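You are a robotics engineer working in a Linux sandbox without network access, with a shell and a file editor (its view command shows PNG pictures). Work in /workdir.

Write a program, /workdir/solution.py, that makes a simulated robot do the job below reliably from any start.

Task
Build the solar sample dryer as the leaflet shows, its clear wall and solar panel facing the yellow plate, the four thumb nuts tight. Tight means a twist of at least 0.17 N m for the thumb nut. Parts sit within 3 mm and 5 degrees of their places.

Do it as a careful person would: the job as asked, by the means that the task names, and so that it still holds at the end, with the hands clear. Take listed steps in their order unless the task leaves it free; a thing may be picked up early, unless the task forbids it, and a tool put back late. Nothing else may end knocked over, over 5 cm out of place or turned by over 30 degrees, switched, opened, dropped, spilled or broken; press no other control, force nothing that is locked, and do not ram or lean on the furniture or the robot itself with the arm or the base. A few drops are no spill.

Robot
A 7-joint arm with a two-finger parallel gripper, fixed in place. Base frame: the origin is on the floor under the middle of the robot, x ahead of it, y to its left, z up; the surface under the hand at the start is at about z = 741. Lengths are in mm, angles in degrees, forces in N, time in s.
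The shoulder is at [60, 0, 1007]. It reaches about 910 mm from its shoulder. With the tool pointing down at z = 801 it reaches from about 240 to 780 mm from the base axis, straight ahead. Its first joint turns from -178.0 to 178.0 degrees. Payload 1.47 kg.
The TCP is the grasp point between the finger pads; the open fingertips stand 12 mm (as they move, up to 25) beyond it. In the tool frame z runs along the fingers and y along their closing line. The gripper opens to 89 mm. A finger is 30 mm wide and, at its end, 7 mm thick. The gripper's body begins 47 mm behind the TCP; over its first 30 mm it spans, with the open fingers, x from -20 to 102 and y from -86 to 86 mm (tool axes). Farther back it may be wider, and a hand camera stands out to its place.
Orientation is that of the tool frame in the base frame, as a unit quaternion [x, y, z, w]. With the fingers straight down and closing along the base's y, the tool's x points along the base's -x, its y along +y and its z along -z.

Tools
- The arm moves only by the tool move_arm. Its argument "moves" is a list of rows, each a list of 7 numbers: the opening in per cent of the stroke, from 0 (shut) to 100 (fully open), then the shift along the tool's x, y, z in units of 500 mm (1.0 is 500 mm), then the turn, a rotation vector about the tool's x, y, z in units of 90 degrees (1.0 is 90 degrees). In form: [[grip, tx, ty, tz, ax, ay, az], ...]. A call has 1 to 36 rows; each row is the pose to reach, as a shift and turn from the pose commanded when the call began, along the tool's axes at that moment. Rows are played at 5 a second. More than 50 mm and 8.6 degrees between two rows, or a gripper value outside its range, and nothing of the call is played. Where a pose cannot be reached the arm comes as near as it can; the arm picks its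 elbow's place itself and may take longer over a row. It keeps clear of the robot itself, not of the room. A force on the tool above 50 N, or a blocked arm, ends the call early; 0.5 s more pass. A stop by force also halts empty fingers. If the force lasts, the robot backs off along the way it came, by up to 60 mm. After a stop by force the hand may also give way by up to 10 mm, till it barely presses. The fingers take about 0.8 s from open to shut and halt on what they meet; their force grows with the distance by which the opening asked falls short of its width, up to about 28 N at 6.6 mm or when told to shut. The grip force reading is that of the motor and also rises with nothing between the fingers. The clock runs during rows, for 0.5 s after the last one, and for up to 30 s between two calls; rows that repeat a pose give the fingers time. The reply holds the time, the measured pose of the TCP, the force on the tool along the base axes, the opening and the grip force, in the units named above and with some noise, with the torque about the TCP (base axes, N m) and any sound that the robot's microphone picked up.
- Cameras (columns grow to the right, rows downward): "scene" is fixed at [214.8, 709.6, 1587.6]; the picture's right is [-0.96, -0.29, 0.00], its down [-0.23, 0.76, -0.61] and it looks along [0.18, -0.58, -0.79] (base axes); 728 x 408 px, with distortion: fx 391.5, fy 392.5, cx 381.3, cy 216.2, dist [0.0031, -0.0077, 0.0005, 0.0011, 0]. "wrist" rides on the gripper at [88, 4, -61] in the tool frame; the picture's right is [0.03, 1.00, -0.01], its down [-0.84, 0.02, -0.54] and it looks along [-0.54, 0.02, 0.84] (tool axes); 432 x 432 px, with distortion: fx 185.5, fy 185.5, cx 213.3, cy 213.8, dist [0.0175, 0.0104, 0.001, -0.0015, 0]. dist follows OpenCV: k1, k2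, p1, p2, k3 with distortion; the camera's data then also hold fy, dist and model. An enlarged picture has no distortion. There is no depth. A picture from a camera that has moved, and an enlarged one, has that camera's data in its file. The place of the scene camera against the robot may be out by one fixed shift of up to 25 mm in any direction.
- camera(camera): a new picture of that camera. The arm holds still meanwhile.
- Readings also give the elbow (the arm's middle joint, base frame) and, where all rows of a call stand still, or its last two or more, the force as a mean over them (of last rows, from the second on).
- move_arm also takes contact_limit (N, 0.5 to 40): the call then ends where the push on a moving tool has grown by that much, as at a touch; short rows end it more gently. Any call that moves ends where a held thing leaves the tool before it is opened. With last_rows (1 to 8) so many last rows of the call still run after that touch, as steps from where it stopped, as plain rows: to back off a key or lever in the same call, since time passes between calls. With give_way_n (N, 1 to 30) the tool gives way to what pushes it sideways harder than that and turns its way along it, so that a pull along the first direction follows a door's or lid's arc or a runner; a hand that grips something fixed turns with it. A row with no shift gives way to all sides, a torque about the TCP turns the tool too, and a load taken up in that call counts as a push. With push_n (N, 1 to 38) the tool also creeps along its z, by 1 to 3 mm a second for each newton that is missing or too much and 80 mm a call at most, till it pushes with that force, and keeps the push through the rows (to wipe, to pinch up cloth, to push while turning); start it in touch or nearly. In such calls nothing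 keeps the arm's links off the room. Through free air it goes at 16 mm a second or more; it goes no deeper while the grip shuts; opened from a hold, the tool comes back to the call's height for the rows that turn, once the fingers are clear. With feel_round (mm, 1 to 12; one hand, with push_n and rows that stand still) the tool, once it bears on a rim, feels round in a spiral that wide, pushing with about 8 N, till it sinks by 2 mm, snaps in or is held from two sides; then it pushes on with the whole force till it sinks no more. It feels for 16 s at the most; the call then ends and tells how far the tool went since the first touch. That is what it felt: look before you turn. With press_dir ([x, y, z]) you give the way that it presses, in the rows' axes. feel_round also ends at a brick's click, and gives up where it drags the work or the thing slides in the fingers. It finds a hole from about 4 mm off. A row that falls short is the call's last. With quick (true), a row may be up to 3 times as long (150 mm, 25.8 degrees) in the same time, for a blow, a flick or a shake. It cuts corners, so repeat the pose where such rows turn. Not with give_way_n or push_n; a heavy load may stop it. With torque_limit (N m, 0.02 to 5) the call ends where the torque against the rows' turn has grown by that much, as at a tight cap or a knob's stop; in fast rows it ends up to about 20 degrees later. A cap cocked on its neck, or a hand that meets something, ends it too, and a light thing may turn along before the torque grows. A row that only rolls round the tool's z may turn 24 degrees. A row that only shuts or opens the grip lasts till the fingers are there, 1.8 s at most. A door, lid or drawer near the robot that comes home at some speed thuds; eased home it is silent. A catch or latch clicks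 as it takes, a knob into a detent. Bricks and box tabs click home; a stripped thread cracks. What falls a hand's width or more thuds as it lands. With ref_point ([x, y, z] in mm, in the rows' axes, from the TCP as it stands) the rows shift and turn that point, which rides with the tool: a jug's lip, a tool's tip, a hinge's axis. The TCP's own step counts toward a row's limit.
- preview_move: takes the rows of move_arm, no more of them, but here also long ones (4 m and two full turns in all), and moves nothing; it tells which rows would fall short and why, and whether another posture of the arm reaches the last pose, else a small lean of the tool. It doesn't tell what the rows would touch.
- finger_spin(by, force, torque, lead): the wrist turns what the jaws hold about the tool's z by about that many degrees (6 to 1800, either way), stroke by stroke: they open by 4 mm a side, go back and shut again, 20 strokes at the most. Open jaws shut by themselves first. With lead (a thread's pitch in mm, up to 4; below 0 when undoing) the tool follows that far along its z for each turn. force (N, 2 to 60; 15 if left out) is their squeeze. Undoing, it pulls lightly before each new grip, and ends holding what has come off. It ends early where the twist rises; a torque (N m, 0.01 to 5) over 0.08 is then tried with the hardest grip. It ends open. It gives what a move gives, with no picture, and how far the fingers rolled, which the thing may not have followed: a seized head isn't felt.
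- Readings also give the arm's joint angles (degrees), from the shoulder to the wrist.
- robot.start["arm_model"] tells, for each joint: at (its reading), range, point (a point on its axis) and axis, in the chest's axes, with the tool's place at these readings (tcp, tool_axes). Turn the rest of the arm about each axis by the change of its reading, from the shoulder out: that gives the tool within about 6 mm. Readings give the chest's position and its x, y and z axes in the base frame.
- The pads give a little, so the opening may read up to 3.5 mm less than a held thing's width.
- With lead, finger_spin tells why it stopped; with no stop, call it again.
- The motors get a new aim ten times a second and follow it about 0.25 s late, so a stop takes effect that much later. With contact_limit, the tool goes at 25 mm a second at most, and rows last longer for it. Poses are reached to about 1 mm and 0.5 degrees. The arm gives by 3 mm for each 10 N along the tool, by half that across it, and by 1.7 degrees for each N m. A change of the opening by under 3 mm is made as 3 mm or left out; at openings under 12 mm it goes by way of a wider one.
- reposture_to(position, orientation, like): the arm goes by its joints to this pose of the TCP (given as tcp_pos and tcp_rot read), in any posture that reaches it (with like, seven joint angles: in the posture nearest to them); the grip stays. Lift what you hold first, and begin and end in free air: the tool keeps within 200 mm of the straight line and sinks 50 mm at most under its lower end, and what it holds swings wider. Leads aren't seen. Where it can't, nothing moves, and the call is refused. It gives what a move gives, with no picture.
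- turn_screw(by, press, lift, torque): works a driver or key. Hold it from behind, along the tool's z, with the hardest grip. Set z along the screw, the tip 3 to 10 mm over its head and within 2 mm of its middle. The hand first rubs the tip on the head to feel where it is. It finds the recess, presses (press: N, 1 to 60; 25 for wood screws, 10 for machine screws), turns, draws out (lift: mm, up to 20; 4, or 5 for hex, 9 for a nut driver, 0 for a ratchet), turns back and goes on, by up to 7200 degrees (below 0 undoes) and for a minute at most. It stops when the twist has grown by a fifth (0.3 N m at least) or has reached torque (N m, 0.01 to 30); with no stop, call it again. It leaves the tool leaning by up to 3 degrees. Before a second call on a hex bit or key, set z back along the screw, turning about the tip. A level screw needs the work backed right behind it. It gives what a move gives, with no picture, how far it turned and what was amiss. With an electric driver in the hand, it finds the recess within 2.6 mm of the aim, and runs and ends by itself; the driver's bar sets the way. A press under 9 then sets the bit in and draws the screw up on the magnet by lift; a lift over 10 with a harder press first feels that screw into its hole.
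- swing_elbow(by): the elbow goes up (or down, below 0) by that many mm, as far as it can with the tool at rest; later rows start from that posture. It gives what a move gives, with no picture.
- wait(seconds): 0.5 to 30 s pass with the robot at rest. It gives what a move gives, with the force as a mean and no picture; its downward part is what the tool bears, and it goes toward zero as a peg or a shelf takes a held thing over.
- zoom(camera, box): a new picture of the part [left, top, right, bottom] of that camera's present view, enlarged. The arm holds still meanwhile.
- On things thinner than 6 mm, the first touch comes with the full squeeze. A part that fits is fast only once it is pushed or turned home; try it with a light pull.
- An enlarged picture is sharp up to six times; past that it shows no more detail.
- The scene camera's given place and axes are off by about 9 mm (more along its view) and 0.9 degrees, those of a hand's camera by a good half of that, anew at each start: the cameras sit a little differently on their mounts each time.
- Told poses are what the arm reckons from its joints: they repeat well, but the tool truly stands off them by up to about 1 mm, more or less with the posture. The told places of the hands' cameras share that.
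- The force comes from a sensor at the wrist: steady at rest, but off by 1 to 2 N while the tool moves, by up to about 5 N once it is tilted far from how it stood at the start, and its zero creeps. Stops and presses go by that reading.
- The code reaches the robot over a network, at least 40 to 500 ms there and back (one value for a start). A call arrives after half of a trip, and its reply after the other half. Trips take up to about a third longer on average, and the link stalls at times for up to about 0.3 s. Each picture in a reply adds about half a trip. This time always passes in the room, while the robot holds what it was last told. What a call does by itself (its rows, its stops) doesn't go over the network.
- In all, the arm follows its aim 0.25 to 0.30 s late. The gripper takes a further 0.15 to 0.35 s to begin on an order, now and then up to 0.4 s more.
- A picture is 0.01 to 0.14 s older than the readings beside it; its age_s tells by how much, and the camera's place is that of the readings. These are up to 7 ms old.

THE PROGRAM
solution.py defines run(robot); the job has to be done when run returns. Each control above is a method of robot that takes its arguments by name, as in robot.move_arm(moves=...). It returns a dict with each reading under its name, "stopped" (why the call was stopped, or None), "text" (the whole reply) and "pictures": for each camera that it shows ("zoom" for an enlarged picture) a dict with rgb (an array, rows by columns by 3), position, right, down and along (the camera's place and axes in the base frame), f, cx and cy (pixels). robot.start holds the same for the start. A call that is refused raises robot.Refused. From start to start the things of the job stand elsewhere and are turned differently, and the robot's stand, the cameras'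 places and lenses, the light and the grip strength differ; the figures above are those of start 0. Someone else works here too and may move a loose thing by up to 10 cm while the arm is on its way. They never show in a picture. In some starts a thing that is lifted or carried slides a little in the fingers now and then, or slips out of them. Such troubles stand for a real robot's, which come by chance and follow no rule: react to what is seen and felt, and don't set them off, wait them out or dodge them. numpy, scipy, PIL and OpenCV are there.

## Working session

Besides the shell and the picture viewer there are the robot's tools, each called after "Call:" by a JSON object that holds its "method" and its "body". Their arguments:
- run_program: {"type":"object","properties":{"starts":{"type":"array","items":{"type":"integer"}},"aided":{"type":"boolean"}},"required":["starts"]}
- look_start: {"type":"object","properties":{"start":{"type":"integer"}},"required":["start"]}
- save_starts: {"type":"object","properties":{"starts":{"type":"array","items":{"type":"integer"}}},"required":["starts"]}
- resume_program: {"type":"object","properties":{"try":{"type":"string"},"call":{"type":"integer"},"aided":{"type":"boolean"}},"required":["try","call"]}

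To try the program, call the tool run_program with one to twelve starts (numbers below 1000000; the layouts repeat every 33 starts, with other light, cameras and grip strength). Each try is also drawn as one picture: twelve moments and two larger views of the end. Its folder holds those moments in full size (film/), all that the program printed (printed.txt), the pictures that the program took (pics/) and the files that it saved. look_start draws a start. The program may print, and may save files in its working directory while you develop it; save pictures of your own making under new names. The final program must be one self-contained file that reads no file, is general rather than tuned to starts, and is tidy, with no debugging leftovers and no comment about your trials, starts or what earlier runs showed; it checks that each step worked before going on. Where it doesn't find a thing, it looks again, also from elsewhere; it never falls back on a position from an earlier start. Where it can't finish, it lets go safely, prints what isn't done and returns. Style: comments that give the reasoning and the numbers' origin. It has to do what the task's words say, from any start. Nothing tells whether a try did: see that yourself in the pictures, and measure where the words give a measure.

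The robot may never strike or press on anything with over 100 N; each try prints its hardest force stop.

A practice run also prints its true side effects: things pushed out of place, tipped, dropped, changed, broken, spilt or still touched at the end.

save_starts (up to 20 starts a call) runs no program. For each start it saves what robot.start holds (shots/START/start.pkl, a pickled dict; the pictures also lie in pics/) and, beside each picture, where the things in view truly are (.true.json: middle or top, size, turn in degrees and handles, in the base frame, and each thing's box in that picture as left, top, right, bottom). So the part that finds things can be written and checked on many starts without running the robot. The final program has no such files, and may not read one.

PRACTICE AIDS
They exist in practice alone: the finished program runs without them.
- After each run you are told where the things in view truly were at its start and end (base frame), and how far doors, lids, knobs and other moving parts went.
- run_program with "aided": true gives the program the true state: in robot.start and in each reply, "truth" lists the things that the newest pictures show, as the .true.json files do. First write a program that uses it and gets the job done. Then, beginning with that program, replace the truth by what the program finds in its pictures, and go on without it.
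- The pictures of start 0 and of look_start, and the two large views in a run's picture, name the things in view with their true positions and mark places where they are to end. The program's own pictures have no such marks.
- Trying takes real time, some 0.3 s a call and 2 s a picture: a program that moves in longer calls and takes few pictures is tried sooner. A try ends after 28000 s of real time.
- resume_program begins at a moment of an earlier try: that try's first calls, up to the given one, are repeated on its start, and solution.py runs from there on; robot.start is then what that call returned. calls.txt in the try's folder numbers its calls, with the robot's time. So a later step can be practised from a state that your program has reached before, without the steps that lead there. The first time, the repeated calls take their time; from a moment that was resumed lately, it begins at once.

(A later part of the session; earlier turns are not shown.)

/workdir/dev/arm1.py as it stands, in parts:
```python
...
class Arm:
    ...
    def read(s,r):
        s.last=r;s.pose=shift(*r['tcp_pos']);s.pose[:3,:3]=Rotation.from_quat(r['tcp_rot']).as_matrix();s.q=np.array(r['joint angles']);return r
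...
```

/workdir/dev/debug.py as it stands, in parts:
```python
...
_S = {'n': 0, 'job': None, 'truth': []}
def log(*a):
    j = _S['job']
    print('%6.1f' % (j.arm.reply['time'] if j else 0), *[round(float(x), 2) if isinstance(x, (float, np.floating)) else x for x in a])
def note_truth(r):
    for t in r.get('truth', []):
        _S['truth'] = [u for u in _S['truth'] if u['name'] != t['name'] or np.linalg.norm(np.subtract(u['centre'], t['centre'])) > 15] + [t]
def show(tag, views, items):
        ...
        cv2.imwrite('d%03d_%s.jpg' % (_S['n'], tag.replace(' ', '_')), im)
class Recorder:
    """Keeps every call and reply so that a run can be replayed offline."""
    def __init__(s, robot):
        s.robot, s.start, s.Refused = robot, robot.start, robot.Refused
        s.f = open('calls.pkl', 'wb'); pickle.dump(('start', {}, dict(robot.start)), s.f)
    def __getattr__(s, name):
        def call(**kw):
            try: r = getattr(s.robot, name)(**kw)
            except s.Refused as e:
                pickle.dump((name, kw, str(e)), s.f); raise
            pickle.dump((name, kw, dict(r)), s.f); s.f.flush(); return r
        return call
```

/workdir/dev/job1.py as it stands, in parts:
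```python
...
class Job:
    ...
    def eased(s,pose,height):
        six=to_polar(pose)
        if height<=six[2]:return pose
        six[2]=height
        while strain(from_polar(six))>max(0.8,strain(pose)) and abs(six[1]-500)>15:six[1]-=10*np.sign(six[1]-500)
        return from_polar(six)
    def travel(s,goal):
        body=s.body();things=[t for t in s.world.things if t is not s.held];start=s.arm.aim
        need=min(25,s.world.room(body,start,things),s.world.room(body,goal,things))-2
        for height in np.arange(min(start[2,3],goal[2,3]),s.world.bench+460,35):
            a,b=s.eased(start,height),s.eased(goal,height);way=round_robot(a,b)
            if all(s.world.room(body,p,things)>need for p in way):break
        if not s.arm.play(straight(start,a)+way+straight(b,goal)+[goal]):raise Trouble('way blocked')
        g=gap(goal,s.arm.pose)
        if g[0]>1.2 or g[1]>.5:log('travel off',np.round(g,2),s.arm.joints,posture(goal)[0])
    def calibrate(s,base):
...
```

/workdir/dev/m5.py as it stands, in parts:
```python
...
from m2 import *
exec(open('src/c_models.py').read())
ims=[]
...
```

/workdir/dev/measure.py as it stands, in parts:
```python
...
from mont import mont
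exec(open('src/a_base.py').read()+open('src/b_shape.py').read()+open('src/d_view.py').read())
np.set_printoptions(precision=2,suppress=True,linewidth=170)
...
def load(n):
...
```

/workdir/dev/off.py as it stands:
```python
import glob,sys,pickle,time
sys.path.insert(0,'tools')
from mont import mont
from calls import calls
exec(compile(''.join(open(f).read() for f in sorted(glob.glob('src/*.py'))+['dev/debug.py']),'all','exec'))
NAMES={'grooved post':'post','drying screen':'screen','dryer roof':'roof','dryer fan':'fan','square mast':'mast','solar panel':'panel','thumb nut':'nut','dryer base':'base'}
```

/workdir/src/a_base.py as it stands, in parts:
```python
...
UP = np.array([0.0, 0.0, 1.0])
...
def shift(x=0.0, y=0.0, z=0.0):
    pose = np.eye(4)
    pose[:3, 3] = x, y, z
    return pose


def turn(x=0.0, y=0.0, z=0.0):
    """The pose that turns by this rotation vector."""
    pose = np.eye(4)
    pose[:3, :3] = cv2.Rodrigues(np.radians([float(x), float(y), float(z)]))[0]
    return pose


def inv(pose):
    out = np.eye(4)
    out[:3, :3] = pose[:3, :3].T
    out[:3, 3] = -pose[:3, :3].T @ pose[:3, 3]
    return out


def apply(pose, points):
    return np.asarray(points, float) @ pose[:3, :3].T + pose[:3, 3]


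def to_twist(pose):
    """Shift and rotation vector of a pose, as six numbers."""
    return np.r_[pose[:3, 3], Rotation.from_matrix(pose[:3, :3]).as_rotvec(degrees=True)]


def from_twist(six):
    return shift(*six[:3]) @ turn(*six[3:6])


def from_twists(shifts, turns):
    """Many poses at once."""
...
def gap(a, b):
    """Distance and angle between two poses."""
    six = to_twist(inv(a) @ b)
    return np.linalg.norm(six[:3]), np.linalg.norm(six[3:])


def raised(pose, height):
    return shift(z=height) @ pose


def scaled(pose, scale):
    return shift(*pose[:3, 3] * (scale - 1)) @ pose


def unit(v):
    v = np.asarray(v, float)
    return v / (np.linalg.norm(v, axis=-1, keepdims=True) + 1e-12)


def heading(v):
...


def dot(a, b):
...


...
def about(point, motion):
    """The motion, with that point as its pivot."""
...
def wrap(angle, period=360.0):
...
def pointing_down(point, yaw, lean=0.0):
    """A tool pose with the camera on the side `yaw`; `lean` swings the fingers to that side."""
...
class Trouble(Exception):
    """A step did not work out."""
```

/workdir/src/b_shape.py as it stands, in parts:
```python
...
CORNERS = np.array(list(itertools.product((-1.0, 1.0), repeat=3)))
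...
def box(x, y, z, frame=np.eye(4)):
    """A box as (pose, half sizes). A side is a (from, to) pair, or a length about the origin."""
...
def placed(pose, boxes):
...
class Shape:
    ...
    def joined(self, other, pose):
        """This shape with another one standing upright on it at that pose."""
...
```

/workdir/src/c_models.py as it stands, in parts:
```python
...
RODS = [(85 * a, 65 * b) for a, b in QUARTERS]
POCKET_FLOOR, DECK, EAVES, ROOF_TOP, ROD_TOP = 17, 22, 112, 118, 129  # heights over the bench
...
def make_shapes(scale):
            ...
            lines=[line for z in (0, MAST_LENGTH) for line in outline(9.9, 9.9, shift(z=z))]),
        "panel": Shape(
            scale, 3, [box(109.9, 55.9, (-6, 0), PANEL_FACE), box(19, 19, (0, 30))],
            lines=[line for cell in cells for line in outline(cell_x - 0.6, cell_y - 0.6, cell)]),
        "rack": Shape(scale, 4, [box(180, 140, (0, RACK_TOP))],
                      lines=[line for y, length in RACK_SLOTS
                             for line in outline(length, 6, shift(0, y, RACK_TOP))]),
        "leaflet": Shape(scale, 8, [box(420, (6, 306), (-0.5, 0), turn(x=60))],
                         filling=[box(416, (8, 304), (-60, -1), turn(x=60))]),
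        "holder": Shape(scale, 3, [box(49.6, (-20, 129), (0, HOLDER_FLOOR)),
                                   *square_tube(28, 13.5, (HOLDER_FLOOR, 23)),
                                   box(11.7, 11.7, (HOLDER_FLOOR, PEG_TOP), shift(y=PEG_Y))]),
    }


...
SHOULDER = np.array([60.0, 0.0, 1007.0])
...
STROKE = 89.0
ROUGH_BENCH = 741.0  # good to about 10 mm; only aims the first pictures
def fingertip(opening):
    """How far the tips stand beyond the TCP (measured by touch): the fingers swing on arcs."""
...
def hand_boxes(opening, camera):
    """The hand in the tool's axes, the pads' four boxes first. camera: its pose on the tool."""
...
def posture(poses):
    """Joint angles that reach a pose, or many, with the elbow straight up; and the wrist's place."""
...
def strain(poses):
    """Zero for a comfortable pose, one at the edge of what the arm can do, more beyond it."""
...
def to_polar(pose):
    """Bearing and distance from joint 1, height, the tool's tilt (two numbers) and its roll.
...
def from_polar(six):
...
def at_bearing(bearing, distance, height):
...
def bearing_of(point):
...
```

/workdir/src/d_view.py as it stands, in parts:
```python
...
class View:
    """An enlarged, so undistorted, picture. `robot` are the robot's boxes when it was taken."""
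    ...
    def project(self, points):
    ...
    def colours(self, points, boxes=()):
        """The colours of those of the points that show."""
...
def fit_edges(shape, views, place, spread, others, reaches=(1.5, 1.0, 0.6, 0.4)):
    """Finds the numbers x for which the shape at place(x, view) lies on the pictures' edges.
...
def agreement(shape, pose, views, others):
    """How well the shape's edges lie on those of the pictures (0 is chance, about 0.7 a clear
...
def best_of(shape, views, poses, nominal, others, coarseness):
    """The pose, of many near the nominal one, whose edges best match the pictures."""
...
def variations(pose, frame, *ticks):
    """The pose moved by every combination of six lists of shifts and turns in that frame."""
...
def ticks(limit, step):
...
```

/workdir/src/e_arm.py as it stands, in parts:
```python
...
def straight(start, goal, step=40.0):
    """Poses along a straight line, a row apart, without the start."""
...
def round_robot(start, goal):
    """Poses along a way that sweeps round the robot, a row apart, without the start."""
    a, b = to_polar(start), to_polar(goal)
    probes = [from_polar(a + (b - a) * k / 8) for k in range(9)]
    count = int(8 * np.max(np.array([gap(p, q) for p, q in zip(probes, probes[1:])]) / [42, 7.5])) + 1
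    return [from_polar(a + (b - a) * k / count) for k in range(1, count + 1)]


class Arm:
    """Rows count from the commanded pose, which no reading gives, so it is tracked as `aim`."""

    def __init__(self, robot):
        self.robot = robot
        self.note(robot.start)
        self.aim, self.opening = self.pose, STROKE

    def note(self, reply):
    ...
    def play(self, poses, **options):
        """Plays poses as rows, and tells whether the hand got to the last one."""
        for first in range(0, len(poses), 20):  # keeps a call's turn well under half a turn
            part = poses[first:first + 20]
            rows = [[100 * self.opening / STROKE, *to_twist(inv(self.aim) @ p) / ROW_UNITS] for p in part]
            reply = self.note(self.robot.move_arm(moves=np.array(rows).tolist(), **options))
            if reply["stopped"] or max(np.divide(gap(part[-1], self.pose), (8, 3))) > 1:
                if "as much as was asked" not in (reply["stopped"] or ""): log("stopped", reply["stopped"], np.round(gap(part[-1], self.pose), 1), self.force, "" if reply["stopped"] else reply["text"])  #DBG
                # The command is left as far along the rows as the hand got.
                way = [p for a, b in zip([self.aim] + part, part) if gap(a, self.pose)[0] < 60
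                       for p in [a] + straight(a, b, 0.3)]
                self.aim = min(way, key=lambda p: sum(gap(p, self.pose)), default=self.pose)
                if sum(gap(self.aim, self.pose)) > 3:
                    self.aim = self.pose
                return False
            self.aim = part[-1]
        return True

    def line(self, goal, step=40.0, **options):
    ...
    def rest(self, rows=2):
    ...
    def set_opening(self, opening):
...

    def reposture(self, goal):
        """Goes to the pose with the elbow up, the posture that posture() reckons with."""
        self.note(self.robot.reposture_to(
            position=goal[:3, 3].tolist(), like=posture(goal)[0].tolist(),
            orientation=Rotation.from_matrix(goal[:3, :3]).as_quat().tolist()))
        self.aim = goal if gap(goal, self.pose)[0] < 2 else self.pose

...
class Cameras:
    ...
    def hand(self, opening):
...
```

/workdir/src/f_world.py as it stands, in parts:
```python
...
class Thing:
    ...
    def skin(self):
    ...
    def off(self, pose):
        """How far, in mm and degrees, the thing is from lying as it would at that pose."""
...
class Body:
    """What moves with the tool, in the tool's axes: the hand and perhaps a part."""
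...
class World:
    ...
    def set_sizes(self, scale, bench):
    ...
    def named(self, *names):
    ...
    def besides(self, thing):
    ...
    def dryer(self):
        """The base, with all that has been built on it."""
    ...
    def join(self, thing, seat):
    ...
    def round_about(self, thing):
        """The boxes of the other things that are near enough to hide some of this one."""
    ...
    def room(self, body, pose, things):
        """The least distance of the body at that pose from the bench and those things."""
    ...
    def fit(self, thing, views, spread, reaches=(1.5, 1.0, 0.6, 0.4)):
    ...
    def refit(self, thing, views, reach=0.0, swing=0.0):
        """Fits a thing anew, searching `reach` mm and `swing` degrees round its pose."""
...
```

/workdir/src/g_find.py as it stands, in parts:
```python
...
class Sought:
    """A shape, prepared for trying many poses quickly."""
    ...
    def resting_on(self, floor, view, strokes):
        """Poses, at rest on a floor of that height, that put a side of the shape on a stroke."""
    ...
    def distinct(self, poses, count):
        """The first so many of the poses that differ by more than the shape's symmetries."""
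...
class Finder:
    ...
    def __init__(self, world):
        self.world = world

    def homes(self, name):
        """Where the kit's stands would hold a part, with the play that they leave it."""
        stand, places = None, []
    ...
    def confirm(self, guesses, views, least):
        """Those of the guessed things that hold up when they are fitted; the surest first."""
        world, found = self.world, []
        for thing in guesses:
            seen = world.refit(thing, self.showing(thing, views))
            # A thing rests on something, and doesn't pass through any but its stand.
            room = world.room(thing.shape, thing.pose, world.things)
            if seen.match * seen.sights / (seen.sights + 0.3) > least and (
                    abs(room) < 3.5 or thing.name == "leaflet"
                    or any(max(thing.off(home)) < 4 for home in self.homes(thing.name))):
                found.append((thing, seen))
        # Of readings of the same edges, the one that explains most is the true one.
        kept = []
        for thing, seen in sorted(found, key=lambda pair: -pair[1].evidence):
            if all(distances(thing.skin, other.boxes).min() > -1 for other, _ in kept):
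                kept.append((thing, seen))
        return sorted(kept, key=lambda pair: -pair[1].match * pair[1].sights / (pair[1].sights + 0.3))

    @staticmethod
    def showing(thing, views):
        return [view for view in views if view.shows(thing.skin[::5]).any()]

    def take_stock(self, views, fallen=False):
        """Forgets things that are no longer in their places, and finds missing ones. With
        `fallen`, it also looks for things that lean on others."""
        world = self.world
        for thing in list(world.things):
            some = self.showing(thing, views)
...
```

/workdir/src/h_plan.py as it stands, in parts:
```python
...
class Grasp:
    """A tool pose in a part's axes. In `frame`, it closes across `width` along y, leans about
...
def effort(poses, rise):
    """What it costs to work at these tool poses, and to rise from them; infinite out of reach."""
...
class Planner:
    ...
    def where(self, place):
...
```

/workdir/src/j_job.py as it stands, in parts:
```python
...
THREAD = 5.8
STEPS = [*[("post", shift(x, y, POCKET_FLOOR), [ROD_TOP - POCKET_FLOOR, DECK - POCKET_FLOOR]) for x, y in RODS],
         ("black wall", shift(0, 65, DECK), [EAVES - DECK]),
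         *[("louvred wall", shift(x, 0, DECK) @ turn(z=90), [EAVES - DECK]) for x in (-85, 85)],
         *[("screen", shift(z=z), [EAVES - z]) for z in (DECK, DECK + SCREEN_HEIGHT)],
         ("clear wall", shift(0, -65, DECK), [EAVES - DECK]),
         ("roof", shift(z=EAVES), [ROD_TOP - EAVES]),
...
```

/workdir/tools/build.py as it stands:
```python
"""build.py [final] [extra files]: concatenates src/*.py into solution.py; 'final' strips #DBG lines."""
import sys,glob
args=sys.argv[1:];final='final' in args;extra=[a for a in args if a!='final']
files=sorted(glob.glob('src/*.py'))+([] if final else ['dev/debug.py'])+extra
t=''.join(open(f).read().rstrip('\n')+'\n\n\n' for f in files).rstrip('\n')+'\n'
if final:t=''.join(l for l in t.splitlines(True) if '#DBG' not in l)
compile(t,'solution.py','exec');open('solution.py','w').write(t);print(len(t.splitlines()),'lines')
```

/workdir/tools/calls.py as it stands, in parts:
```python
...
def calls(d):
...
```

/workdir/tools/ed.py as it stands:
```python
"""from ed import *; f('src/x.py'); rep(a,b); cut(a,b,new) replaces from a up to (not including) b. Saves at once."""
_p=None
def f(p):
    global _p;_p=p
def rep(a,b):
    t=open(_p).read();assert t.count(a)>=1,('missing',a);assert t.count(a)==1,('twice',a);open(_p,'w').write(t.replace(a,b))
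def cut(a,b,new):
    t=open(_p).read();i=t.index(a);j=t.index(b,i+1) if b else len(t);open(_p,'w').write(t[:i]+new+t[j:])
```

```bash
cd /workdir && grep -E "width|lifted|joints" runs/009_start0/printed.txt | cut -c1-150 | sed -n '10,33p'; PYTHONPATH=tools python - <<'E'
from ed import *
f('src/c_models.py')
rep("filling=[box(416, (8, 304), (-60, -1), turn(x=60))]","filling=[box(416, (40, 304), (-60, -1), turn(x=60)), box(200, (10, 160), (0, 2))]")
f('src/g_find.py')
rep('''abs(room) < 3.5 or thing.name == "leaflet"
                    or any(''','''abs(room) < 3.5 or any(''')
rep('''        self.world = world

''','''        self.world = world
        self.doubted = []  # things that a close look did not bear out

''')
rep('''            room = world.room(thing.shape, thing.pose, world.things)
            if seen.match''','''            room = world.room(thing.shape, thing.pose, world.things)
            doubts = sum(other.name == thing.name and max(other.off(thing.pose)) < 6 for other in self.doubted)
            if doubts < 3 and seen.match''')
rep('''    @staticmethod
    def showing''','''    def spot_base(self, view):
        """The base as one picture shows it, with its evidence. Its size isn't known yet, so its
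        distance is left free."""
        world, best = self.world, (None, 0)
        sought = Sought("base", world.shapes["base"])
        poses = np.concatenate([sought.resting_on(ROUGH_BENCH + d, view, view.strokes) for d in ticks(48, 6)])
        strips = [[(x, y, DECK) for x in ticks(45, 3)] for y in (-82.5, -65)]  # on the plate, and beside it
        for pose, yaw in itertools.product(sought.distinct(sought.best(poses, [view], 160, 200), 4), (0, 180)):
            base = Thing("base", sought.shape, pose @ turn(z=yaw))
            world.fit(base, [view], (4, 4, 10, 1, 1, 2), (4, 3, 2, 1))
            seen = world.agreement(base, [view])
            plate, deck = (view.colours(apply(base.pose, np.multiply(s, world.scale))) + 20 for s in strips)
            if seen.match > self.FOUND and seen.evidence > best[1] and len(plate) and len(deck):
                red, _, blue = np.median(plate, 0) / np.median(deck, 0)
                if red > 1.3 and red > 1.2 * blue:
                    best = base, seen.evidence
        return best

    @staticmethod
    def showing''')
f('src/e_arm.py')
rep('''class Arm:''','''def eased(pose, height):
    """The pose lifted to that height, and drawn in or out as far as the arm's reach demands."""
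    if height <= pose[2, 3]:
        return pose
    outward = unit((pose[:3, 3] - SHOULDER) * [1, 1, 0])
    shifts = np.outer(sorted(ticks(240, 3), key=abs), outward) + (height - pose[2, 3]) * UP
    poses = from_twists(shifts, 0 * shifts) @ pose
    return poses[(strain(poses) < max(1.0, strain(pose) + 0.02)).argmax()]


def withdrawn(pose, distance):
    """A tool pose moved upward in the plane of its pads, so that they slide along a part."""
    closing = pose[:3, 1]
    return shift(*distance * unit(UP - closing * closing[2])) @ pose


class Arm:''')
rep('''        for first in range(0, len(poses), 20):''','''        if "quick" not in options:
            poses = [p for a, b in zip([self.aim] + poses, poses) for p in straight(a, b, 48)]
        for first in range(0, len(poses), 20):''')
rep("/ [42, 7.5]))","/ [42, 7]))")
f('src/a_base.py')
rep('''    """A step did not work out."""
''','''    """A step did not work out. `where` is a place that is worth a fresh look."""

    def __init__(self, what, where=None):
        super().__init__(what)
        self.where = where
''')
E
cat > src/i_look.py <<'E'
# ---------------------------------------------------------------------------------------------
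# Getting about and looking round
# ---------------------------------------------------------------------------------------------

class Scout:
    def __init__(self, robot):
        self.robot = robot
        self.arm = Arm(robot)
        self.cameras = Cameras(robot, self.arm)
        self.world = World()
        self.finder = Finder(self.world)
        self.eyes = ["wrist"]  # the cameras that are calibrated
        self.held, self.hold, self.held_width = None, None, 0.0  # hold: the part's pose on the tool
        _S["job"] = self; note_truth(robot.start)  #DBG

    def move(self, poses, **options):
        """Plays poses like Arm.play, and raises Trouble if the held part has gone."""
        arrived = self.arm.play(poses, **options)
        if self.held and ("left the tool" in (self.arm.reply["stopped"] or "")
                          or self.arm.width < 0.4 * self.held_width):
            part, self.held = self.held, None
            self.world.things.remove(part)
            raise Trouble(f"the {part.name} slipped out", apply(self.arm.pose @ self.hold, part.shape.middle))
        return arrived

    def rooms(self, poses):
        """The room round the hand, and what it holds, at each of these poses."""
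        boxes = self.cameras.hand(max(self.arm.width, self.arm.opening))
        body = Body(boxes + (placed(self.hold, self.held.shape.boxes) if self.held else []))
        return (self.world.room(body, pose, self.world.besides(self.held)) for pose in poses)

    def travel(self, goal):
        """Rises as far as needed, sweeps round the robot and comes down on the goal."""
        start = self.arm.aim
        for height in min(start[2, 3], goal[2, 3]) + np.arange(0, 400, 25):
            up, down = ([end] + [eased(end, h) for h in np.arange(height, end[2, 3], -35)[::-1]]
                        for end in (start, goal))
            way = round_robot(up[-1], down[-1])
            if all(room > 20 for room in self.rooms(up[-1:] + way)):
                break
        if not self.move(up[1:] + way + down[::-1] + [goal]):
            raise Trouble("the arm did not get where it was sent", self.arm.pose[:3, 3])
        if max(np.divide(gap(goal, self.arm.pose), (1.5, .6))) > 1: log("travel off", np.array(gap(goal, self.arm.pose)), self.arm.joints, posture(goal)[0])  #DBG

    def hover(self, pose, least):
        """Travels to the lowest free place that lies at least so far over a pose."""
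        poses = [eased(raised(withdrawn(pose, 25), -25), pose[2, 3] + h) for h in range(least, 300, 12)]
        self.travel(next((p for p, room in zip(poses, self.rooms(poses)) if room > 12), poses[-1]))

    def place_camera(self, point, yaw, lean):
        """The tool pose that puts the hand's camera at that point."""
        pose = pointing_down([0, 0, 0], yaw, lean)
        return shift(*point - apply(pose, self.cameras.mount[:3, 3])) @ pose

    def raise_elbow(self):
        """The arm picks its elbow's place itself. Once that has wandered, reach can't be foretold."""
        if abs(self.arm.joints[2]) > 25 or abs(self.arm.joints[4]) > 125:
            log("reposture", self.arm.joints)  #DBG
            bearing = to_polar(self.arm.aim)[0]
            high = self.place_camera(at_bearing(bearing, 500, self.world.bench + 420), bearing, 23)
            if self.world.things:
                self.travel(high)
            self.arm.reposture(high)

    def sweep(self, bearings, distance, height, lean, margin):
        """Pictures of the bench from an arc round the robot."""
        views = []
        for bearing in bearings:
            self.travel(self.place_camera(at_bearing(bearing, distance, self.world.bench + height), bearing, lean))
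            views.append(self.cameras.view("wrist", at_bearing(bearing, distance, self.world.bench), margin))
            views[-1].doubt = 0.5  # the arm's own error changes along the arc
        return views

    def survey(self, fallen=False):
        """Takes stock of all that lies within reach."""
        self.arm.opening = STROKE
        views = (self.sweep(np.linspace(105, -75, 10), 400, 410, -5, 205)
                 + self.sweep(np.linspace(-75, 105, 15), 660, 450, 23, 245))
        self.finder.take_stock(views, fallen)
        keep("survey", self, views)  #DBG

    def look_round(self, point):
        """Takes stock within 190 mm of a place, from its four sides and from above."""
        self.arm.opening = STROKE
        (bearing, distance), views = bearing_of(point), []
        for aside, out in ((-80, -50), (-80, 50), (0, 0), (80, 50), (80, -50)):
            there = bearing + np.degrees(aside / max(distance, 400))
            eye = at_bearing(there, np.clip(distance, 480, 660) + out, self.world.bench + 365)
            self.hover(raised(self.place_camera(eye, there, np.interp(distance, [400, 850], [18, 38])), -30), 30)
            views.append(self.cameras.view("wrist", [*point[:2], self.world.bench + 40], 175))
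            views[-1].doubt = 0.3
        keep("round", self, views)  #DBG
        self.finder.take_stock(views, fallen=True)
        show("round", views[2:3], self.world.things)  #DBG

    def calibrate_hand_camera(self):
        """Finds the base, and from several sides of it the camera's true seat on the hand, the
        kit's scale and the bench's height."""
        world = self.world
        views = self.sweep(range(90, -61, -30), 500, 440, 23, 330)
        spotted = [(*self.finder.spot_base(view), view) for view in views]
        base, _, view = max(spotted, key=lambda entry: entry[1])
        if base is None:
            raise Trouble("the base was not found")
        ray = base.pose[:3, 3] - view.eye
        rough = shift(*view.eye + ray * (ROUGH_BENCH - view.eye[2]) / ray[2]) @ turn(z=heading(base.pose[:3, 0]))
        views, sightings = [], []
        for side, lean, out, height in ((0, 25, 0, 360), (-80, 20, 0, 350), (-130, 0, 90, 320), (0, 0, 70, 320),
                                        (0, 20, -90, 350), (80, 20, 0, 350), (130, 0, 90, 320), (30, 25, 0, 450)):
            yaw = bearing_of(rough[:3, 3])[0] + side
            self.travel(self.place_camera(rough[:3, 3] + apply(turn(z=yaw), [out, 0, height]), yaw, lean))
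            views.append(self.cameras.view("wrist", apply(rough, base.shape.skin), 25))
            views[-1].doubt = 0.3
            sightings.append(self.finder.spot_base(views[-1])[0])
        pairs = [(view, seen.pose) for view, seen in zip(views, sightings) if seen and max(gap(rough, seen.pose)) < 60]
        if len(pairs) < 4:
            raise Trouble("the base was not seen from enough sides")

        def place(x, view):
            """x: the camera's error (six numbers), the base's shift and turn, and its growth."""
            return (view.pose @ inv(from_twist(x[:6])) @ inv(view.pose)
                    @ rough @ shift(*x[6:9]) @ turn(z=x[9]) @ np.diag([1 + x[10]] * 3 + [1]))

        def misses(x):
            corners = CORNERS * [85, 65, 20] + 40 * UP
            return np.r_[np.ravel([view.project(apply(place(x, view), corners)) - view.project(apply(pose, corners))
                                   for view, pose in pairs]), x / spread]

        spread = np.array([6, 6, 9, 0.6, 0.6, 0.6, 15, 15, 10, 5, 0.04])
        first = least_squares(misses, np.zeros(11), loss="soft_l1", x_scale=spread).x
        x, share = fit_edges(base.shape, views, lambda x, view: place(first + x, view), spread, [], (2.5, 1.5, 1, 0.6, 0.4))
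        x += first
        log("cal", x, share, len(pairs), [round(s[1]) for s in spotted])  #DBG
        if share < 0.3:
            raise Trouble("the pictures of the base do not agree")
        pose = rough @ shift(*x[6:9]) @ turn(z=x[9])
        self.cameras.correction["wrist"] = from_twist(x[:6])
        world.set_sizes(world.scale * (1 + x[10]), pose[2, 3])
        world.things = [Thing("base", world.shapes["base"], pose)]

    def calibrate_scene_camera(self):
        """Corrects the scene camera's pose until it sees things where the hand's camera does."""
        world, cameras = self.world, self.cameras
        base, marks = world.dryer, world.named("rack", "roof", "screen", "holder", "post")
        everything = base.shape
        for thing in marks:
            everything = everything.joined(thing.shape, inv(base.pose) @ thing.pose)
        others = [b for thing in world.besides(base) if thing not in marks for b in thing.boxes]

        def correct(shape, views, start, spread, hiding):
            frame = shift(*start[:3, 3] - views[0].eye) @ views[0].pose
            for view in views:
                view.doubt = 0.01 if view is views[0] else 0.7
            x, share = fit_edges(shape, views, lambda x, _: frame @ from_twist(x) @ inv(frame) @ start, spread,
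                                 hiding, (4, 3, 2, 1.5, 1, 0.6))
            seen = frame @ from_twist(x) @ inv(frame) @ start
            cameras.correction["scene"] = (cameras.correction["scene"] @ inv(views[0].pose)
                                           @ base.pose @ inv(seen) @ views[0].pose)
            log("scene", x, share)  #DBG
            return share > 0.25

        bearing = bearing_of(base.middle)[0]
        away = np.sign(wrap(bearing - bearing_of(cameras.lenses["scene"]["position"])[0]))
        for aside in (60, -60, 100):  # places for the arm, to be out of the picture
            cameras.correction["scene"] = np.eye(4)
            self.travel(from_polar([np.clip(bearing + away * aside, -90, 115), 440, world.bench + 340, 0, 0, 0]))
            view = cameras.view("scene", base.skin, 55)
            poses = variations(base.pose, view.pose, ticks(60, 2), ticks(60, 2), ticks(25, 25), [0], [0], [0])
            start = best_of(base.shape, [view], poses, base.pose, world.round_about(base), 2)
            if correct(base.shape, [view], start, (5, 5, 15, 1, 1, 1), world.round_about(base)):
                views = [cameras.view("scene", thing.skin, 20) for thing in [base] + world.named("rack", "roof", "screen")]
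                if correct(everything, views, base.pose, (1, 1, 5, 0.4, 0.4, 0.2), others):
                    self.eyes.append("scene")
                    return
E
cat >> src/j_job.py <<'E'
TIGHT = 0.28  # N m: the 0.17 asked for, with a margin for the sensor's drift


class Job(Scout):
    def __init__(self, robot):
        super().__init__(robot)
        self.planner = None
        self.grasp, self.origin = None, None  # of the held part
        self.to_do = [name for name, _, _ in STEPS]

    # ----- taking hold -----

    def look_closely(self, thing, tool):
        """Measures a thing from two places on the way down to its grasp."""
        views = []
        for aside, height in ((45, 110), (0, 25)):
            grip = thing.pose @ tool
            inward = np.sign(dot(grip[:3, 1], at_bearing(to_polar(grip)[0], 520, grip[2, 3]) - grip[:3, 3]))
            self.hover(grip @ shift(y=aside * inward), height)
            views.append(self.cameras.view("wrist", thing.skin, 18))
            before = copy.copy(thing)
            self.world.refit(thing, views, 10, 8)
            matches = [self.world.agreement(thing, [view]).match for view in views]
            log("look", thing.name, to_twist(inv(before.pose) @ thing.pose).round(1), np.array(matches))  #DBG
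            if matches[-1] < max(Finder.FOUND, 0.5 * matches[0]):
                show("gone " + thing.name, views, [thing])  #DBG
                self.finder.doubted.append(before)
                self.world.things.remove(thing)
                raise Trouble(f"the {thing.name} is not where it was seen", thing.middle)
        show("pick " + thing.name, views[-1:], [thing])  #DBG

    def reach_round(self, grip):
        """Brings the open fingers down round a part. Near the end they may touch the floor."""
        self.move([grip], contact_limit=6)
        if gap(grip, self.arm.pose)[0] > 2.5:
            raise Trouble("the fingers met something", grip[:3, 3])

    def pick(self, thing, carry):
        arm, grasp = self.arm, carry.grasp
        arm.opening = grasp.opening
        self.look_closely(thing, carry.tool)
        self.reach_round(thing.pose @ carry.tool)
        arm.set_opening(0)
        arm.rest()
        log("width", arm.width, grasp.width, arm.force)  #DBG
        if not max(grasp.width - 4.5, 0.5) < arm.width < grasp.width + 1.5:  # the pads give by up to 3.5 mm
            arm.set_opening(grasp.opening)
            raise Trouble(f"the fingers did not shut squarely on the {thing.name}", thing.middle)
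        # The pads centre and align the part; along them it stays where it was.
        x, _, z = (inv(arm.pose) @ thing.pose @ carry.tool)[:3, 3]
        self.held, self.hold, self.held_width = thing, shift(x, 0, z) @ inv(carry.tool), arm.width
        self.grasp, self.origin = grasp, Place(None, thing.pose, [20])
        if not self.move([withdrawn(arm.aim, 25)], contact_limit=9):
            self.release()
            raise Trouble(f"the {thing.name} is caught", thing.middle)

    def release(self):
        self.held.pose, self.held = self.arm.pose @ self.hold, None
        self.arm.set_opening(self.grasp.opening)
        self.arm.rest()
        self.arm.line(withdrawn(self.arm.aim, 25), 9)

    # ----- putting down -----

    def views_of(self, part, host):
        """Pictures of a part and its host's neighbourhood, on which the host is fitted anew."""
        points = part.skin
        if host:
            near = np.linalg.norm(host.skin[:, :2] - part.middle[:2], axis=1) < part.shape.radius + 40
            points = np.r_[points, host.skin[near]]
        views = [self.cameras.view(camera, points, 10) for camera in self.eyes]
        if part is self.held:
            part.pose = self.arm.pose @ self.hold
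        if host:
            before = host.pose  #DBG
            seen = self.world.refit(host, views, 4, 2)
            log("host", to_twist(inv(before) @ host.pose)[[0, 1, 2, 5]].round(1), np.array(seen[:2]))  #DBG
            if seen.match < Finder.EXPECTED:
                show("host gone", views, [part, host])  #DBG
                raise Trouble(f"the {host.name} is not where it was", host.middle)
        return views

    def sight(self, place):
        """Measures how the part lies in the fingers, where it may have slid, and where its host is."""
        part, world, arm = self.held, self.world, self.arm
        part.pose = arm.pose @ self.hold
        views = self.views_of(part, world.named(place.host)[0] if place.host else None)
        self.move([arm.aim])  # a fresh reading of the grip
        pads = part.pose @ inv(self.hold) @ shift(z=fingertip(arm.width) - 10)
        others, slides = world.round_about(part), ticks(12, 1.2)
        poses = variations(part.pose, pads, slides, [0], slides, [0], ticks(14, np.degrees(1.3 / part.shape.radius)), [0])
        fits = []
        for start in (part.pose, best_of(part.shape, views, poses, part.pose, others, 1.2)):
            x, _ = fit_edges(part.shape, views, lambda x, _: pads @ from_twist(x) @ inv(pads) @ start,
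                             (1, 0.3, 1, 0.3, 1.5, 0.3), others)
            pose = pads @ from_twist(x) @ inv(pads) @ start
            fits.append((agreement(part.shape, pose, views, others).match, pose))
        match, pose = fits[int(fits[1][0] > fits[0][0] + 0.03)]
        log("hold", to_twist(inv(pads) @ pose @ inv(part.pose) @ pads).round(1), fits[0][0], fits[1][0])  #DBG
        self.hold, part.pose = self.hold @ inv(part.pose) @ pose, pose
        show("over " + part.name, views, [part] + world.named(place.host))  #DBG
        if match < Finder.EXPECTED:
            raise Trouble(f"the {part.name} lies askew in the fingers", part.middle)

    def over(self, place, height):
        """The tool pose that holds the part so high over a place."""
        return raised(self.planner.where(place), height) @ inv(self.hold)

    def height_over(self, place):
        return (self.arm.pose @ self.hold - self.planner.where(place))[2] @ np.r_[self.held.shape.middle, 1]

    def descend(self, place):
        """Lowers the part until it touches. A stop takes 0.25 s, in which a fast hand would push
        the part through the fingers, so near the rims it goes by rows of 1.2 mm."""
        height, poses = self.height_over(place), []
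        while height > -3:
            height -= max(1.2, min([30] + [height - rim - 3 for rim in [*place.rims, 0] if height > rim - 3]))
            poses.append(self.over(place, height))
        self.move(poses, contact_limit=3.5)
        log("down", to_twist(inv(self.planner.where(place)) @ self.arm.pose @ self.hold).round(1), self.arm.force)  #DBG

    def rub(self, place, size):
        """Presses lightly and circles. A post's foot is moved by tilting it, as its rod guides its top."""
        pressed = self.over(place, self.height_over(place) - 1.2)
        circle = [(size * np.cos(a), size * np.sin(a)) for a in np.radians(range(0, 361, 45))]
        tilting = self.held.name == "post" and self.height_over(place) < 20
        self.move([(about(pressed[:3, 3], turn(0.8 * x, 0.8 * y)) if tilting else shift(x, y)) @ pressed
                   for x, y in circle] + [pressed])

    def put(self, place):
        """Sets the held part down at a place and lets go."""
        for x, y in ((0, 0), (0, 0), (1.5, 0), (-1.5, 0), (0, 1.5), (0, -1.5)):
            aimed = place._replace(pose=shift(x, y) @ place.pose)
            self.travel(self.over(aimed, place.rims[0] + 25))
            self.sight(place)
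            self.move(straight(self.arm.aim, self.over(aimed, place.rims[0] + 12), 8))
            for size in (0.9, 1.2, 1.6, None):
                self.descend(aimed)
                if size == 1.2 and 2.5 < self.height_over(place) < 14:
                    self.sight(place)  # it may be down already, having slid in the fingers
                if self.height_over(place) < (2.5 if place.host else 8):
                    self.move([raised(self.arm.aim, 0.5)])
                    return self.release()
                if size:
                    self.rub(aimed, size)
            self.move([self.over(aimed, max(place.rims[0], self.height_over(place)) + 5)], contact_limit=9)
        raise Trouble(f"the {self.held.name} does not go in", self.held.middle)

    def put_back(self):
        """Empties the hand: where the part came from, or else on whatever lies below it."""
        try:
            if self.held:
                self.put(self.origin)
        except Trouble:
            if self.held:
                self.arm.line(raised(self.arm.aim, self.world.bench - self.arm.aim[2, 3]), contact_limit=4)
                self.release()

    def sits(self, part, seat):
        pose = self.planner.where(seat)
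        if part.name == "nut":  # anywhere along the thread
            pose = raised(pose, np.clip(part.pose[2, 3] - pose[2, 3], -THREAD, 1))
        distance, angle = part.off(pose)
        log("sits", part.name, to_twist(inv(pose) @ part.pose).round(1), distance, angle)  #DBG
        return distance < 2.7 and angle < (10 if part.name == "nut" else 4)

    def look_at_placed(self, part):
        self.hover(self.arm.aim, 20)
        views = self.views_of(part, self.world.dryer)
        seen = self.world.refit(part, views)
        log("placed", np.array(seen)); show("sits " + part.name, views, [part, self.world.dryer])  #DBG
        if seen.match < Finder.EXPECTED:
            raise Trouble(f"the {part.name} does not show where it was let go", part.middle)

    # ----- the nuts -----

    def grip_nut(self, pose):
        """Brings the open fingers round a nut on its rod, as upright as the arm can reach.
        Returns how far the tool leans."""
        world, bearing = self.world, bearing_of(pose[:3, 3])[0]
        options = [(lean, Grasp(turn(z=bearing), 24.4 * world.scale, 3.5, lean, 0))
                   for lean in sorted(range(-20, 31, 5), key=abs)]
        lean, grasp = next((option for option in options if effort(shift(*pose[:3, 3]) @ option[1].tool, 10) < 0.8),
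                           options[-1])
        self.arm.opening = grasp.opening
        self.hover(shift(*pose[:3, 3]) @ grasp.tool, 20)
        self.reach_round(shift(*pose[:3, 3]) @ grasp.tool)
        return lean

    def run_down_leaning(self, axis):
        """finger_spin turns about the tool's axis. A leaning tool has to swing about the rod's."""
        arm, middle, opening = self.arm, self.arm.aim, self.arm.opening
        angles = [a for a in range(60, -61, -10) if strain(about(axis, turn(z=a)) @ middle) < 1]
        for _ in range(3000 // max(angles[0] - angles[-1], 30)):
            stroke = [about(axis, shift(z=(a - angles[0]) / 360) @ turn(z=a)) @ middle for a in angles]  # pitch 1 mm
            arm.play(stroke[::-1])
            arm.set_opening(0)
            free = arm.play(stroke, quick=True, torque_limit=0.12)
            arm.set_opening(opening)
            if not free:
                break
            middle = raised(middle, (angles[-1] - angles[0]) / 360)
        arm.play([middle])

    def tighten(self, pose):
        """Turns the nut at that pose until the wrist feels the twist that is asked for."""
        arm = self.arm
        if abs(self.grip_nut(pose)) > 0:
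            self.run_down_leaning(pose[:3, 3])
        for _ in range(5):  # a call ends after about three of the six turns
            reply = arm.note(self.robot.finger_spin(by=1800, force=15, torque=TIGHT, lead=1))
            log("spin", reply["stopped"], reply.get("fingers rolled"), arm.torque, [l for l in reply["text"].splitlines() if "sound" in l or "heard" in l])  #DBG
            if reply["stopped"]:
                break
        arm.aim = arm.pose
        arm.set_opening(arm.opening)
        arm.line(withdrawn(arm.aim, 20), 9)
        if "rose to the torque" not in (reply["stopped"] or ""):
            raise Trouble("a nut did not come tight", pose[:3, 3])

    def screw_down(self, nut, seat):
        """Tightens a nut that rests on its rod, and returns its final seat."""
        self.tighten(raised(self.planner.where(seat), nut.pose[2, 3] - self.planner.where(seat)[2, 3]))
        seat = seat._replace(pose=raised(seat.pose, -THREAD * self.world.scale))
        nut.pose = self.planner.where(seat)
        self.look_at_placed(nut)
        log("nut down", np.array(nut.off(self.planner.where(seat))))  #DBG
        if nut.off(self.planner.where(seat))[0] > 2.7:
            raise Trouble("a nut is tight but not down on the roof", nut.middle)
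        return seat

    # ----- the whole job -----

    def fit_part(self, name, seat):
        """Does the next thing that a part needs, and tells whether it is now built in."""
        world, goal = self.world, self.planner.where(seat)
        parts = sorted(world.named(name), key=lambda part: np.linalg.norm(part.middle - goal[:3, 3]))
        part = parts[0]
        if part.off(goal)[0] > 10 or not self.sits(part, seat):
            part, carry = next(((p, c) for p in parts if (c := self.planner.carry(p, seat))), (part, None))
            if carry is None:
                self.shove(part)
                return False
            self.pick(part, carry)
            self.put(carry.place)
            if carry.place.host != "base":
                return False
            self.look_at_placed(part)
            if not self.sits(part, seat):
                raise Trouble(f"the {name} does not sit right", part.middle)
        world.join(part, (self.screw_down(part, seat) if name == "nut" else seat).pose)
        return True

    def shove(self, part):
        path = self.planner.shove(part)
        if path is None:
            raise Trouble(f"the {part.name} can't be got at", part.middle)
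        # The path rides with the part, so that a close look corrects it.
        path = inv(part.pose) @ np.array(path)
        self.arm.opening = STROKE
        self.look_closely(part, path[0])
        self.arm.set_opening(0)
        self.hover(part.pose @ path[0], 10)
        self.reach_round(part.pose @ path[0])
        self.move(list(part.pose @ path), contact_limit=12)
        log("shoved", part.name, self.arm.force, self.arm.reply["stopped"])  #DBG
        back = unit((part.pose @ (path[0] - path[1]))[:3, 3])
        self.move([shift(*6 * back) @ self.arm.aim], contact_limit=12)
        self.world.things.remove(part)
        self.move(straight(self.arm.aim, eased(self.arm.aim, self.arm.aim[2, 3] + 100), 20))
        self.look_round(part.middle)

    def persist(self, action, *needed):
        """Repeats an action until it is done, taking stock after each trouble."""
        troubles, searches = [], 0
        for _ in range(16):
            try:
                self.raise_elbow()
                if troubles and troubles[-1].where is not None and self.planner:
                    where, troubles[-1].where = troubles[-1].where, None
                    self.look_round(where)
                if not all(self.world.named(name) for name in needed):
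                    troubles.append(Trouble(f"the {' or the '.join(needed)} was not found"))
                    if (searches := searches + 1) > 2:
                        break
                    self.survey(fallen=True)
                elif action() is not False:
                    return
            except (Trouble, self.robot.Refused) as trouble:
                log("TROUBLE", trouble)  #DBG
                troubles.append(trouble if isinstance(trouble, Trouble) else Trouble(str(trouble)))
                self.put_back()
                self.arm.line(eased(self.arm.aim, self.world.bench + 200), 20)
        raise troubles[-1] if troubles else Trouble("too many attempts")

    def build(self):
        world = self.world
        self.persist(self.calibrate_hand_camera)
        self.persist(self.survey)
        self.planner = Planner(world, self.cameras)
        self.persist(self.calibrate_scene_camera, "base")
        for name, pose, rims in STEPS:
            log("STEP", name); checkpoint(self)  #DBG
            seat = Place("base", scaled(pose, world.scale), [rim * world.scale for rim in rims])
            self.persist(lambda: self.fit_part(name, seat), name, "base")
            if name == "nut" and not world.wanted["nut"]:
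                for x, y in RODS:  # tightening one nut may have eased another
                    self.persist(lambda: self.tighten(world.dryer.pose @ scaled(shift(x, y, ROOF_TOP), world.scale)), "base")
            self.to_do.pop(0)
        self.hover(self.arm.aim, 80)


def run(robot):
    robot = Recorder(robot)  #DBG
    job = Job(robot)
    try:
        job.build()
        print("The dryer is built and its four nuts are tight.")
    except (Trouble, robot.Refused) as trouble:
        print(f"Stopped, as {trouble}. Not done: {', '.join(job.to_do) or 'clearing the hand'}.")
    print(" " * 3000)  #DBG
E
cat >> dev/debug.py <<'E'
def state_of(j):
    w = j.world
    return dict(scale=w.scale, bench=w.bench, things=[(t.name, t.pose) for t in w.things], corr=j.cameras.correction, mount=j.cameras.mount,
                done=len(STEPS) - len(j.to_do), eyes=j.eyes, aim=j.arm.aim, opening=j.arm.opening, call=_S.get('calls', 0), truth=_S['truth'])
def keep(tag, j, views):
    _S['k'] = _S.get('k', 0) + 1
    pickle.dump((state_of(j), [(v.rgb, v.pose, v.f, v.centre, v.robot, v.doubt) for v in views]), open('k%02d_%s.pkl' % (_S['k'], tag), 'wb'))
def checkpoint(j):
    _S.setdefault('cp', []).append(state_of(j)); pickle.dump(_S['cp'], open('checkpoints.pkl', 'wb'))
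E
PYTHONPATH=tools python - <<'E'
from ed import *
f('dev/debug.py')
cut('class Recorder','def state_of','''class Recorder:
    """Counts the calls."""
    def __init__(s, robot):
        s.robot, s.start, s.Refused = robot, robot.start, robot.Refused
    def __getattr__(s, name):
        def call(**kw):
            _S['calls'] = _S.get('calls', 0) + 1
            return getattr(s.robot, name)(**kw)
        return call
''')
E
cat > /tmp/a.py <<'E'
exec(open('dev/off.py').read())
cal=pickle.load(open('data/cal.pkl','rb'))
for n in map(int,sys.argv[1:]):
    out,truth,mount=pickle.load(open(f'data/{n}.pkl','rb'));C,B,s=cal[n];F=Finder(World());t0=time.time();o=[]
    for tag,p,T,wd in out:
        if tag in('wide','cal'):
            b,e=F.spot_base(View(p,np.eye(4),placed(T,hand_boxes(wd,mount)),.3));o.append(tag[0]+('%.0f:%.0f/%.0f'%(e,*gap(b.pose,B)) if b else '-'))
    print(n,*o,'%.0fs'%(time.time()-t0))
E
(python /tmp/a.py 0 1 2 4 6 > /tmp/o1 2>&1 & python /tmp/a.py 7 8 10 15 16 > /tmp/o2 2>&1; wait); cat /tmp/o1 /tmp/o2; df -h /workdir | tail -1; du -sh runs
```

```text
 153.1 width 23.2 23.12 28.3 [ 0.3  -0.05  0.39] [-0.53 -0.07 -0.37  0.07  0.01 -0.04]
 154.6 lifted 23.2 [ 0.1 -0.3 -0.6]
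 164.8 joints [  2.8  -3.9 -26.2 140.3  -7.2  52.7 -19.3] [-23.53  -3.53   0.   140.39  -5.15  52.51 -20.97]
 179.6 width 4.0 3.77 25.9 [ 0.33 -0.27  0.31] [ 0.22 -0.45  0.05 -0.23 -0.14  0.07]
 181.6 lifted 4.0 [-0.1 -0.1 -0.8]
 196.1 joints [ 12.7   7.9 -22.  129.7   4.3  43.2  77.3] [ -9.06   7.32   0.   129.72  -0.04  43.14  80.48]
 213.7 width 4.0 3.77 26.1 [ 0.2  -0.31  0.39] [ 0.16  0.3  -0.09 -0.04 -0.15 -0.18]
 215.7 lifted 4.0 [ 0.2 -0.3 -0.1]
 226.9 joints [ 12.2  -4.9 -11.  144.4  -1.   40.4   1.6] [  1.21  -4.87   0.   144.39   0.53  40.5    0.35]
 241.5 width 4.0 3.77 26.0 [ 0.06 -0.36  0.32] [ 0.03 -0.23 -0.5   0.04 -0.16 -0.2 ]
 243.5 lifted 4.0 [-0.1 -0.1  0. ]
 255.1 joints [ -2.1   0.8 -19.8 137.9   0.2  41.3 -22.4] [-21.86   0.69   0.   137.97  -0.16  41.31 -22.08]
 269.5 width 11.5 11.42 27.8 [ 0.   -0.42  0.75] [ 0.13 -0.24  0.37  0.01  0.25 -0.06]
 271.5 lifted 11.5 [ 0.2 -0.3 -0.5]
 285.8 joints [-11.2   3.5   0.5 144.7  -0.1  31.7  78.9] [-10.73   3.49   0.   144.81   0.06  31.57  78.73]
 302.9 width 11.5 11.42 27.9 [ 0.21 -0.19  0.41] [ 0.65  0.11 -0.18  0.01 -0.07  0.02]
 304.8 lifted 11.5 [ 0.   0.  -0.1]
 317.2 joints [ -8.6  -2.2  -2.3 143.4   0.2  38.7  78.4] [-10.85  -2.19   0.   143.38   0.41  38.8   78.19]
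 335.6 width 4.0 3.77 25.7 [ 0.32 -0.17  0.5 ] [-0.34 -0.14  0.14 -0.03  0.14 -0.15]
 337.6 lifted 4.0 [ 0.3 -0.6 -0.3]
 352.3 joints [-17.8 -15.    5.3 154.6   1.9  40.6  75.2] [-12.69 -14.99   0.   154.55  -0.21  40.67  76.82]
 367.0 width 50.4 50.5 27.9 [-0.23  0.09  0.88] [-0.49 -0.38  0.13 -0.09 -0.1  -0.2 ]
 369.0 lifted 50.4 [-0.1 -0.4 -2. ]
0 w- w- w275:4/0 w358:3/1 c365:3/1 c375:2/1 c361:2/1 c362:3/1 c448:3/1 c370:2/1 c360:2/1 c360:3/1 7s
1 w184:11/1 w302:7/1 w343:7/1 w132:26/1 c366:4/1 c373:4/1 c367:3/1 c370:3/1 c342:4/1 c373:4/1 c364:3/1 c363:6/1 8s
2 w- w246:16/0 w272:18/0 w- c306:14/0 c305:13/0 c343:12/0 c304:12/0 c332:13/0 c319:13/0 c308:12/0 c318:17/0 8s
4 w289:11/0 w300:11/0 w158:14/2 w- c312:7/0 c327:8/0 c354:8/0 c321:7/0 c356:9/0 c331:8/0 c330:8/0 c324:10/0 8s
6 w- w- w247:7/0 w240:5/0 c305:5/0 c314:5/0 c290:6/0 c317:6/0 c366:7/0 c315:6/0 c303:6/1 c304:6/0 7s
7 w159:8/3 w299:9/1 w220:10/2 w- c327:8/1 c342:7/1 c318:7/1 c326:7/1 c303:7/1 c337:7/1 c351:7/1 c342:9/1 7s
8 w152:22/2 w263:17/1 w304:17/1 w- c332:14/1 c342:14/1 c308:13/1 c335:13/1 c394:13/1 c329:14/1 c328:13/1 c331:17/1 8s
10 w- w- w152:21/3 w209:16/1 c288:13/1 c298:13/1 c288:12/1 c305:11/1 c322:13/1 c304:12/1 c320:12/1 c298:16/1 8s
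15 w89:526/68 w252:9/0 w255:11/0 w- c293:9/0 c291:9/0 c298:9/0 c312:9/0 c350:9/0 c287:9/0 c297:9/0 c284:10/0 7s
16 w278:10/1 w249:11/1 w82:29/1 w- c332:8/0 c329:9/0 c311:9/0 c338:9/0 c379:10/0 c334:8/0 c320:9/0 c326:10/0 7s
/dev/vda        252G  3.2G   78G   4% /
1.4G	runs
```

```bash
cd /workdir
rm -rf runs/00[2-8]_* runs/01[1-5]_*; python tools/build.py
```

```text
1972 lines
```

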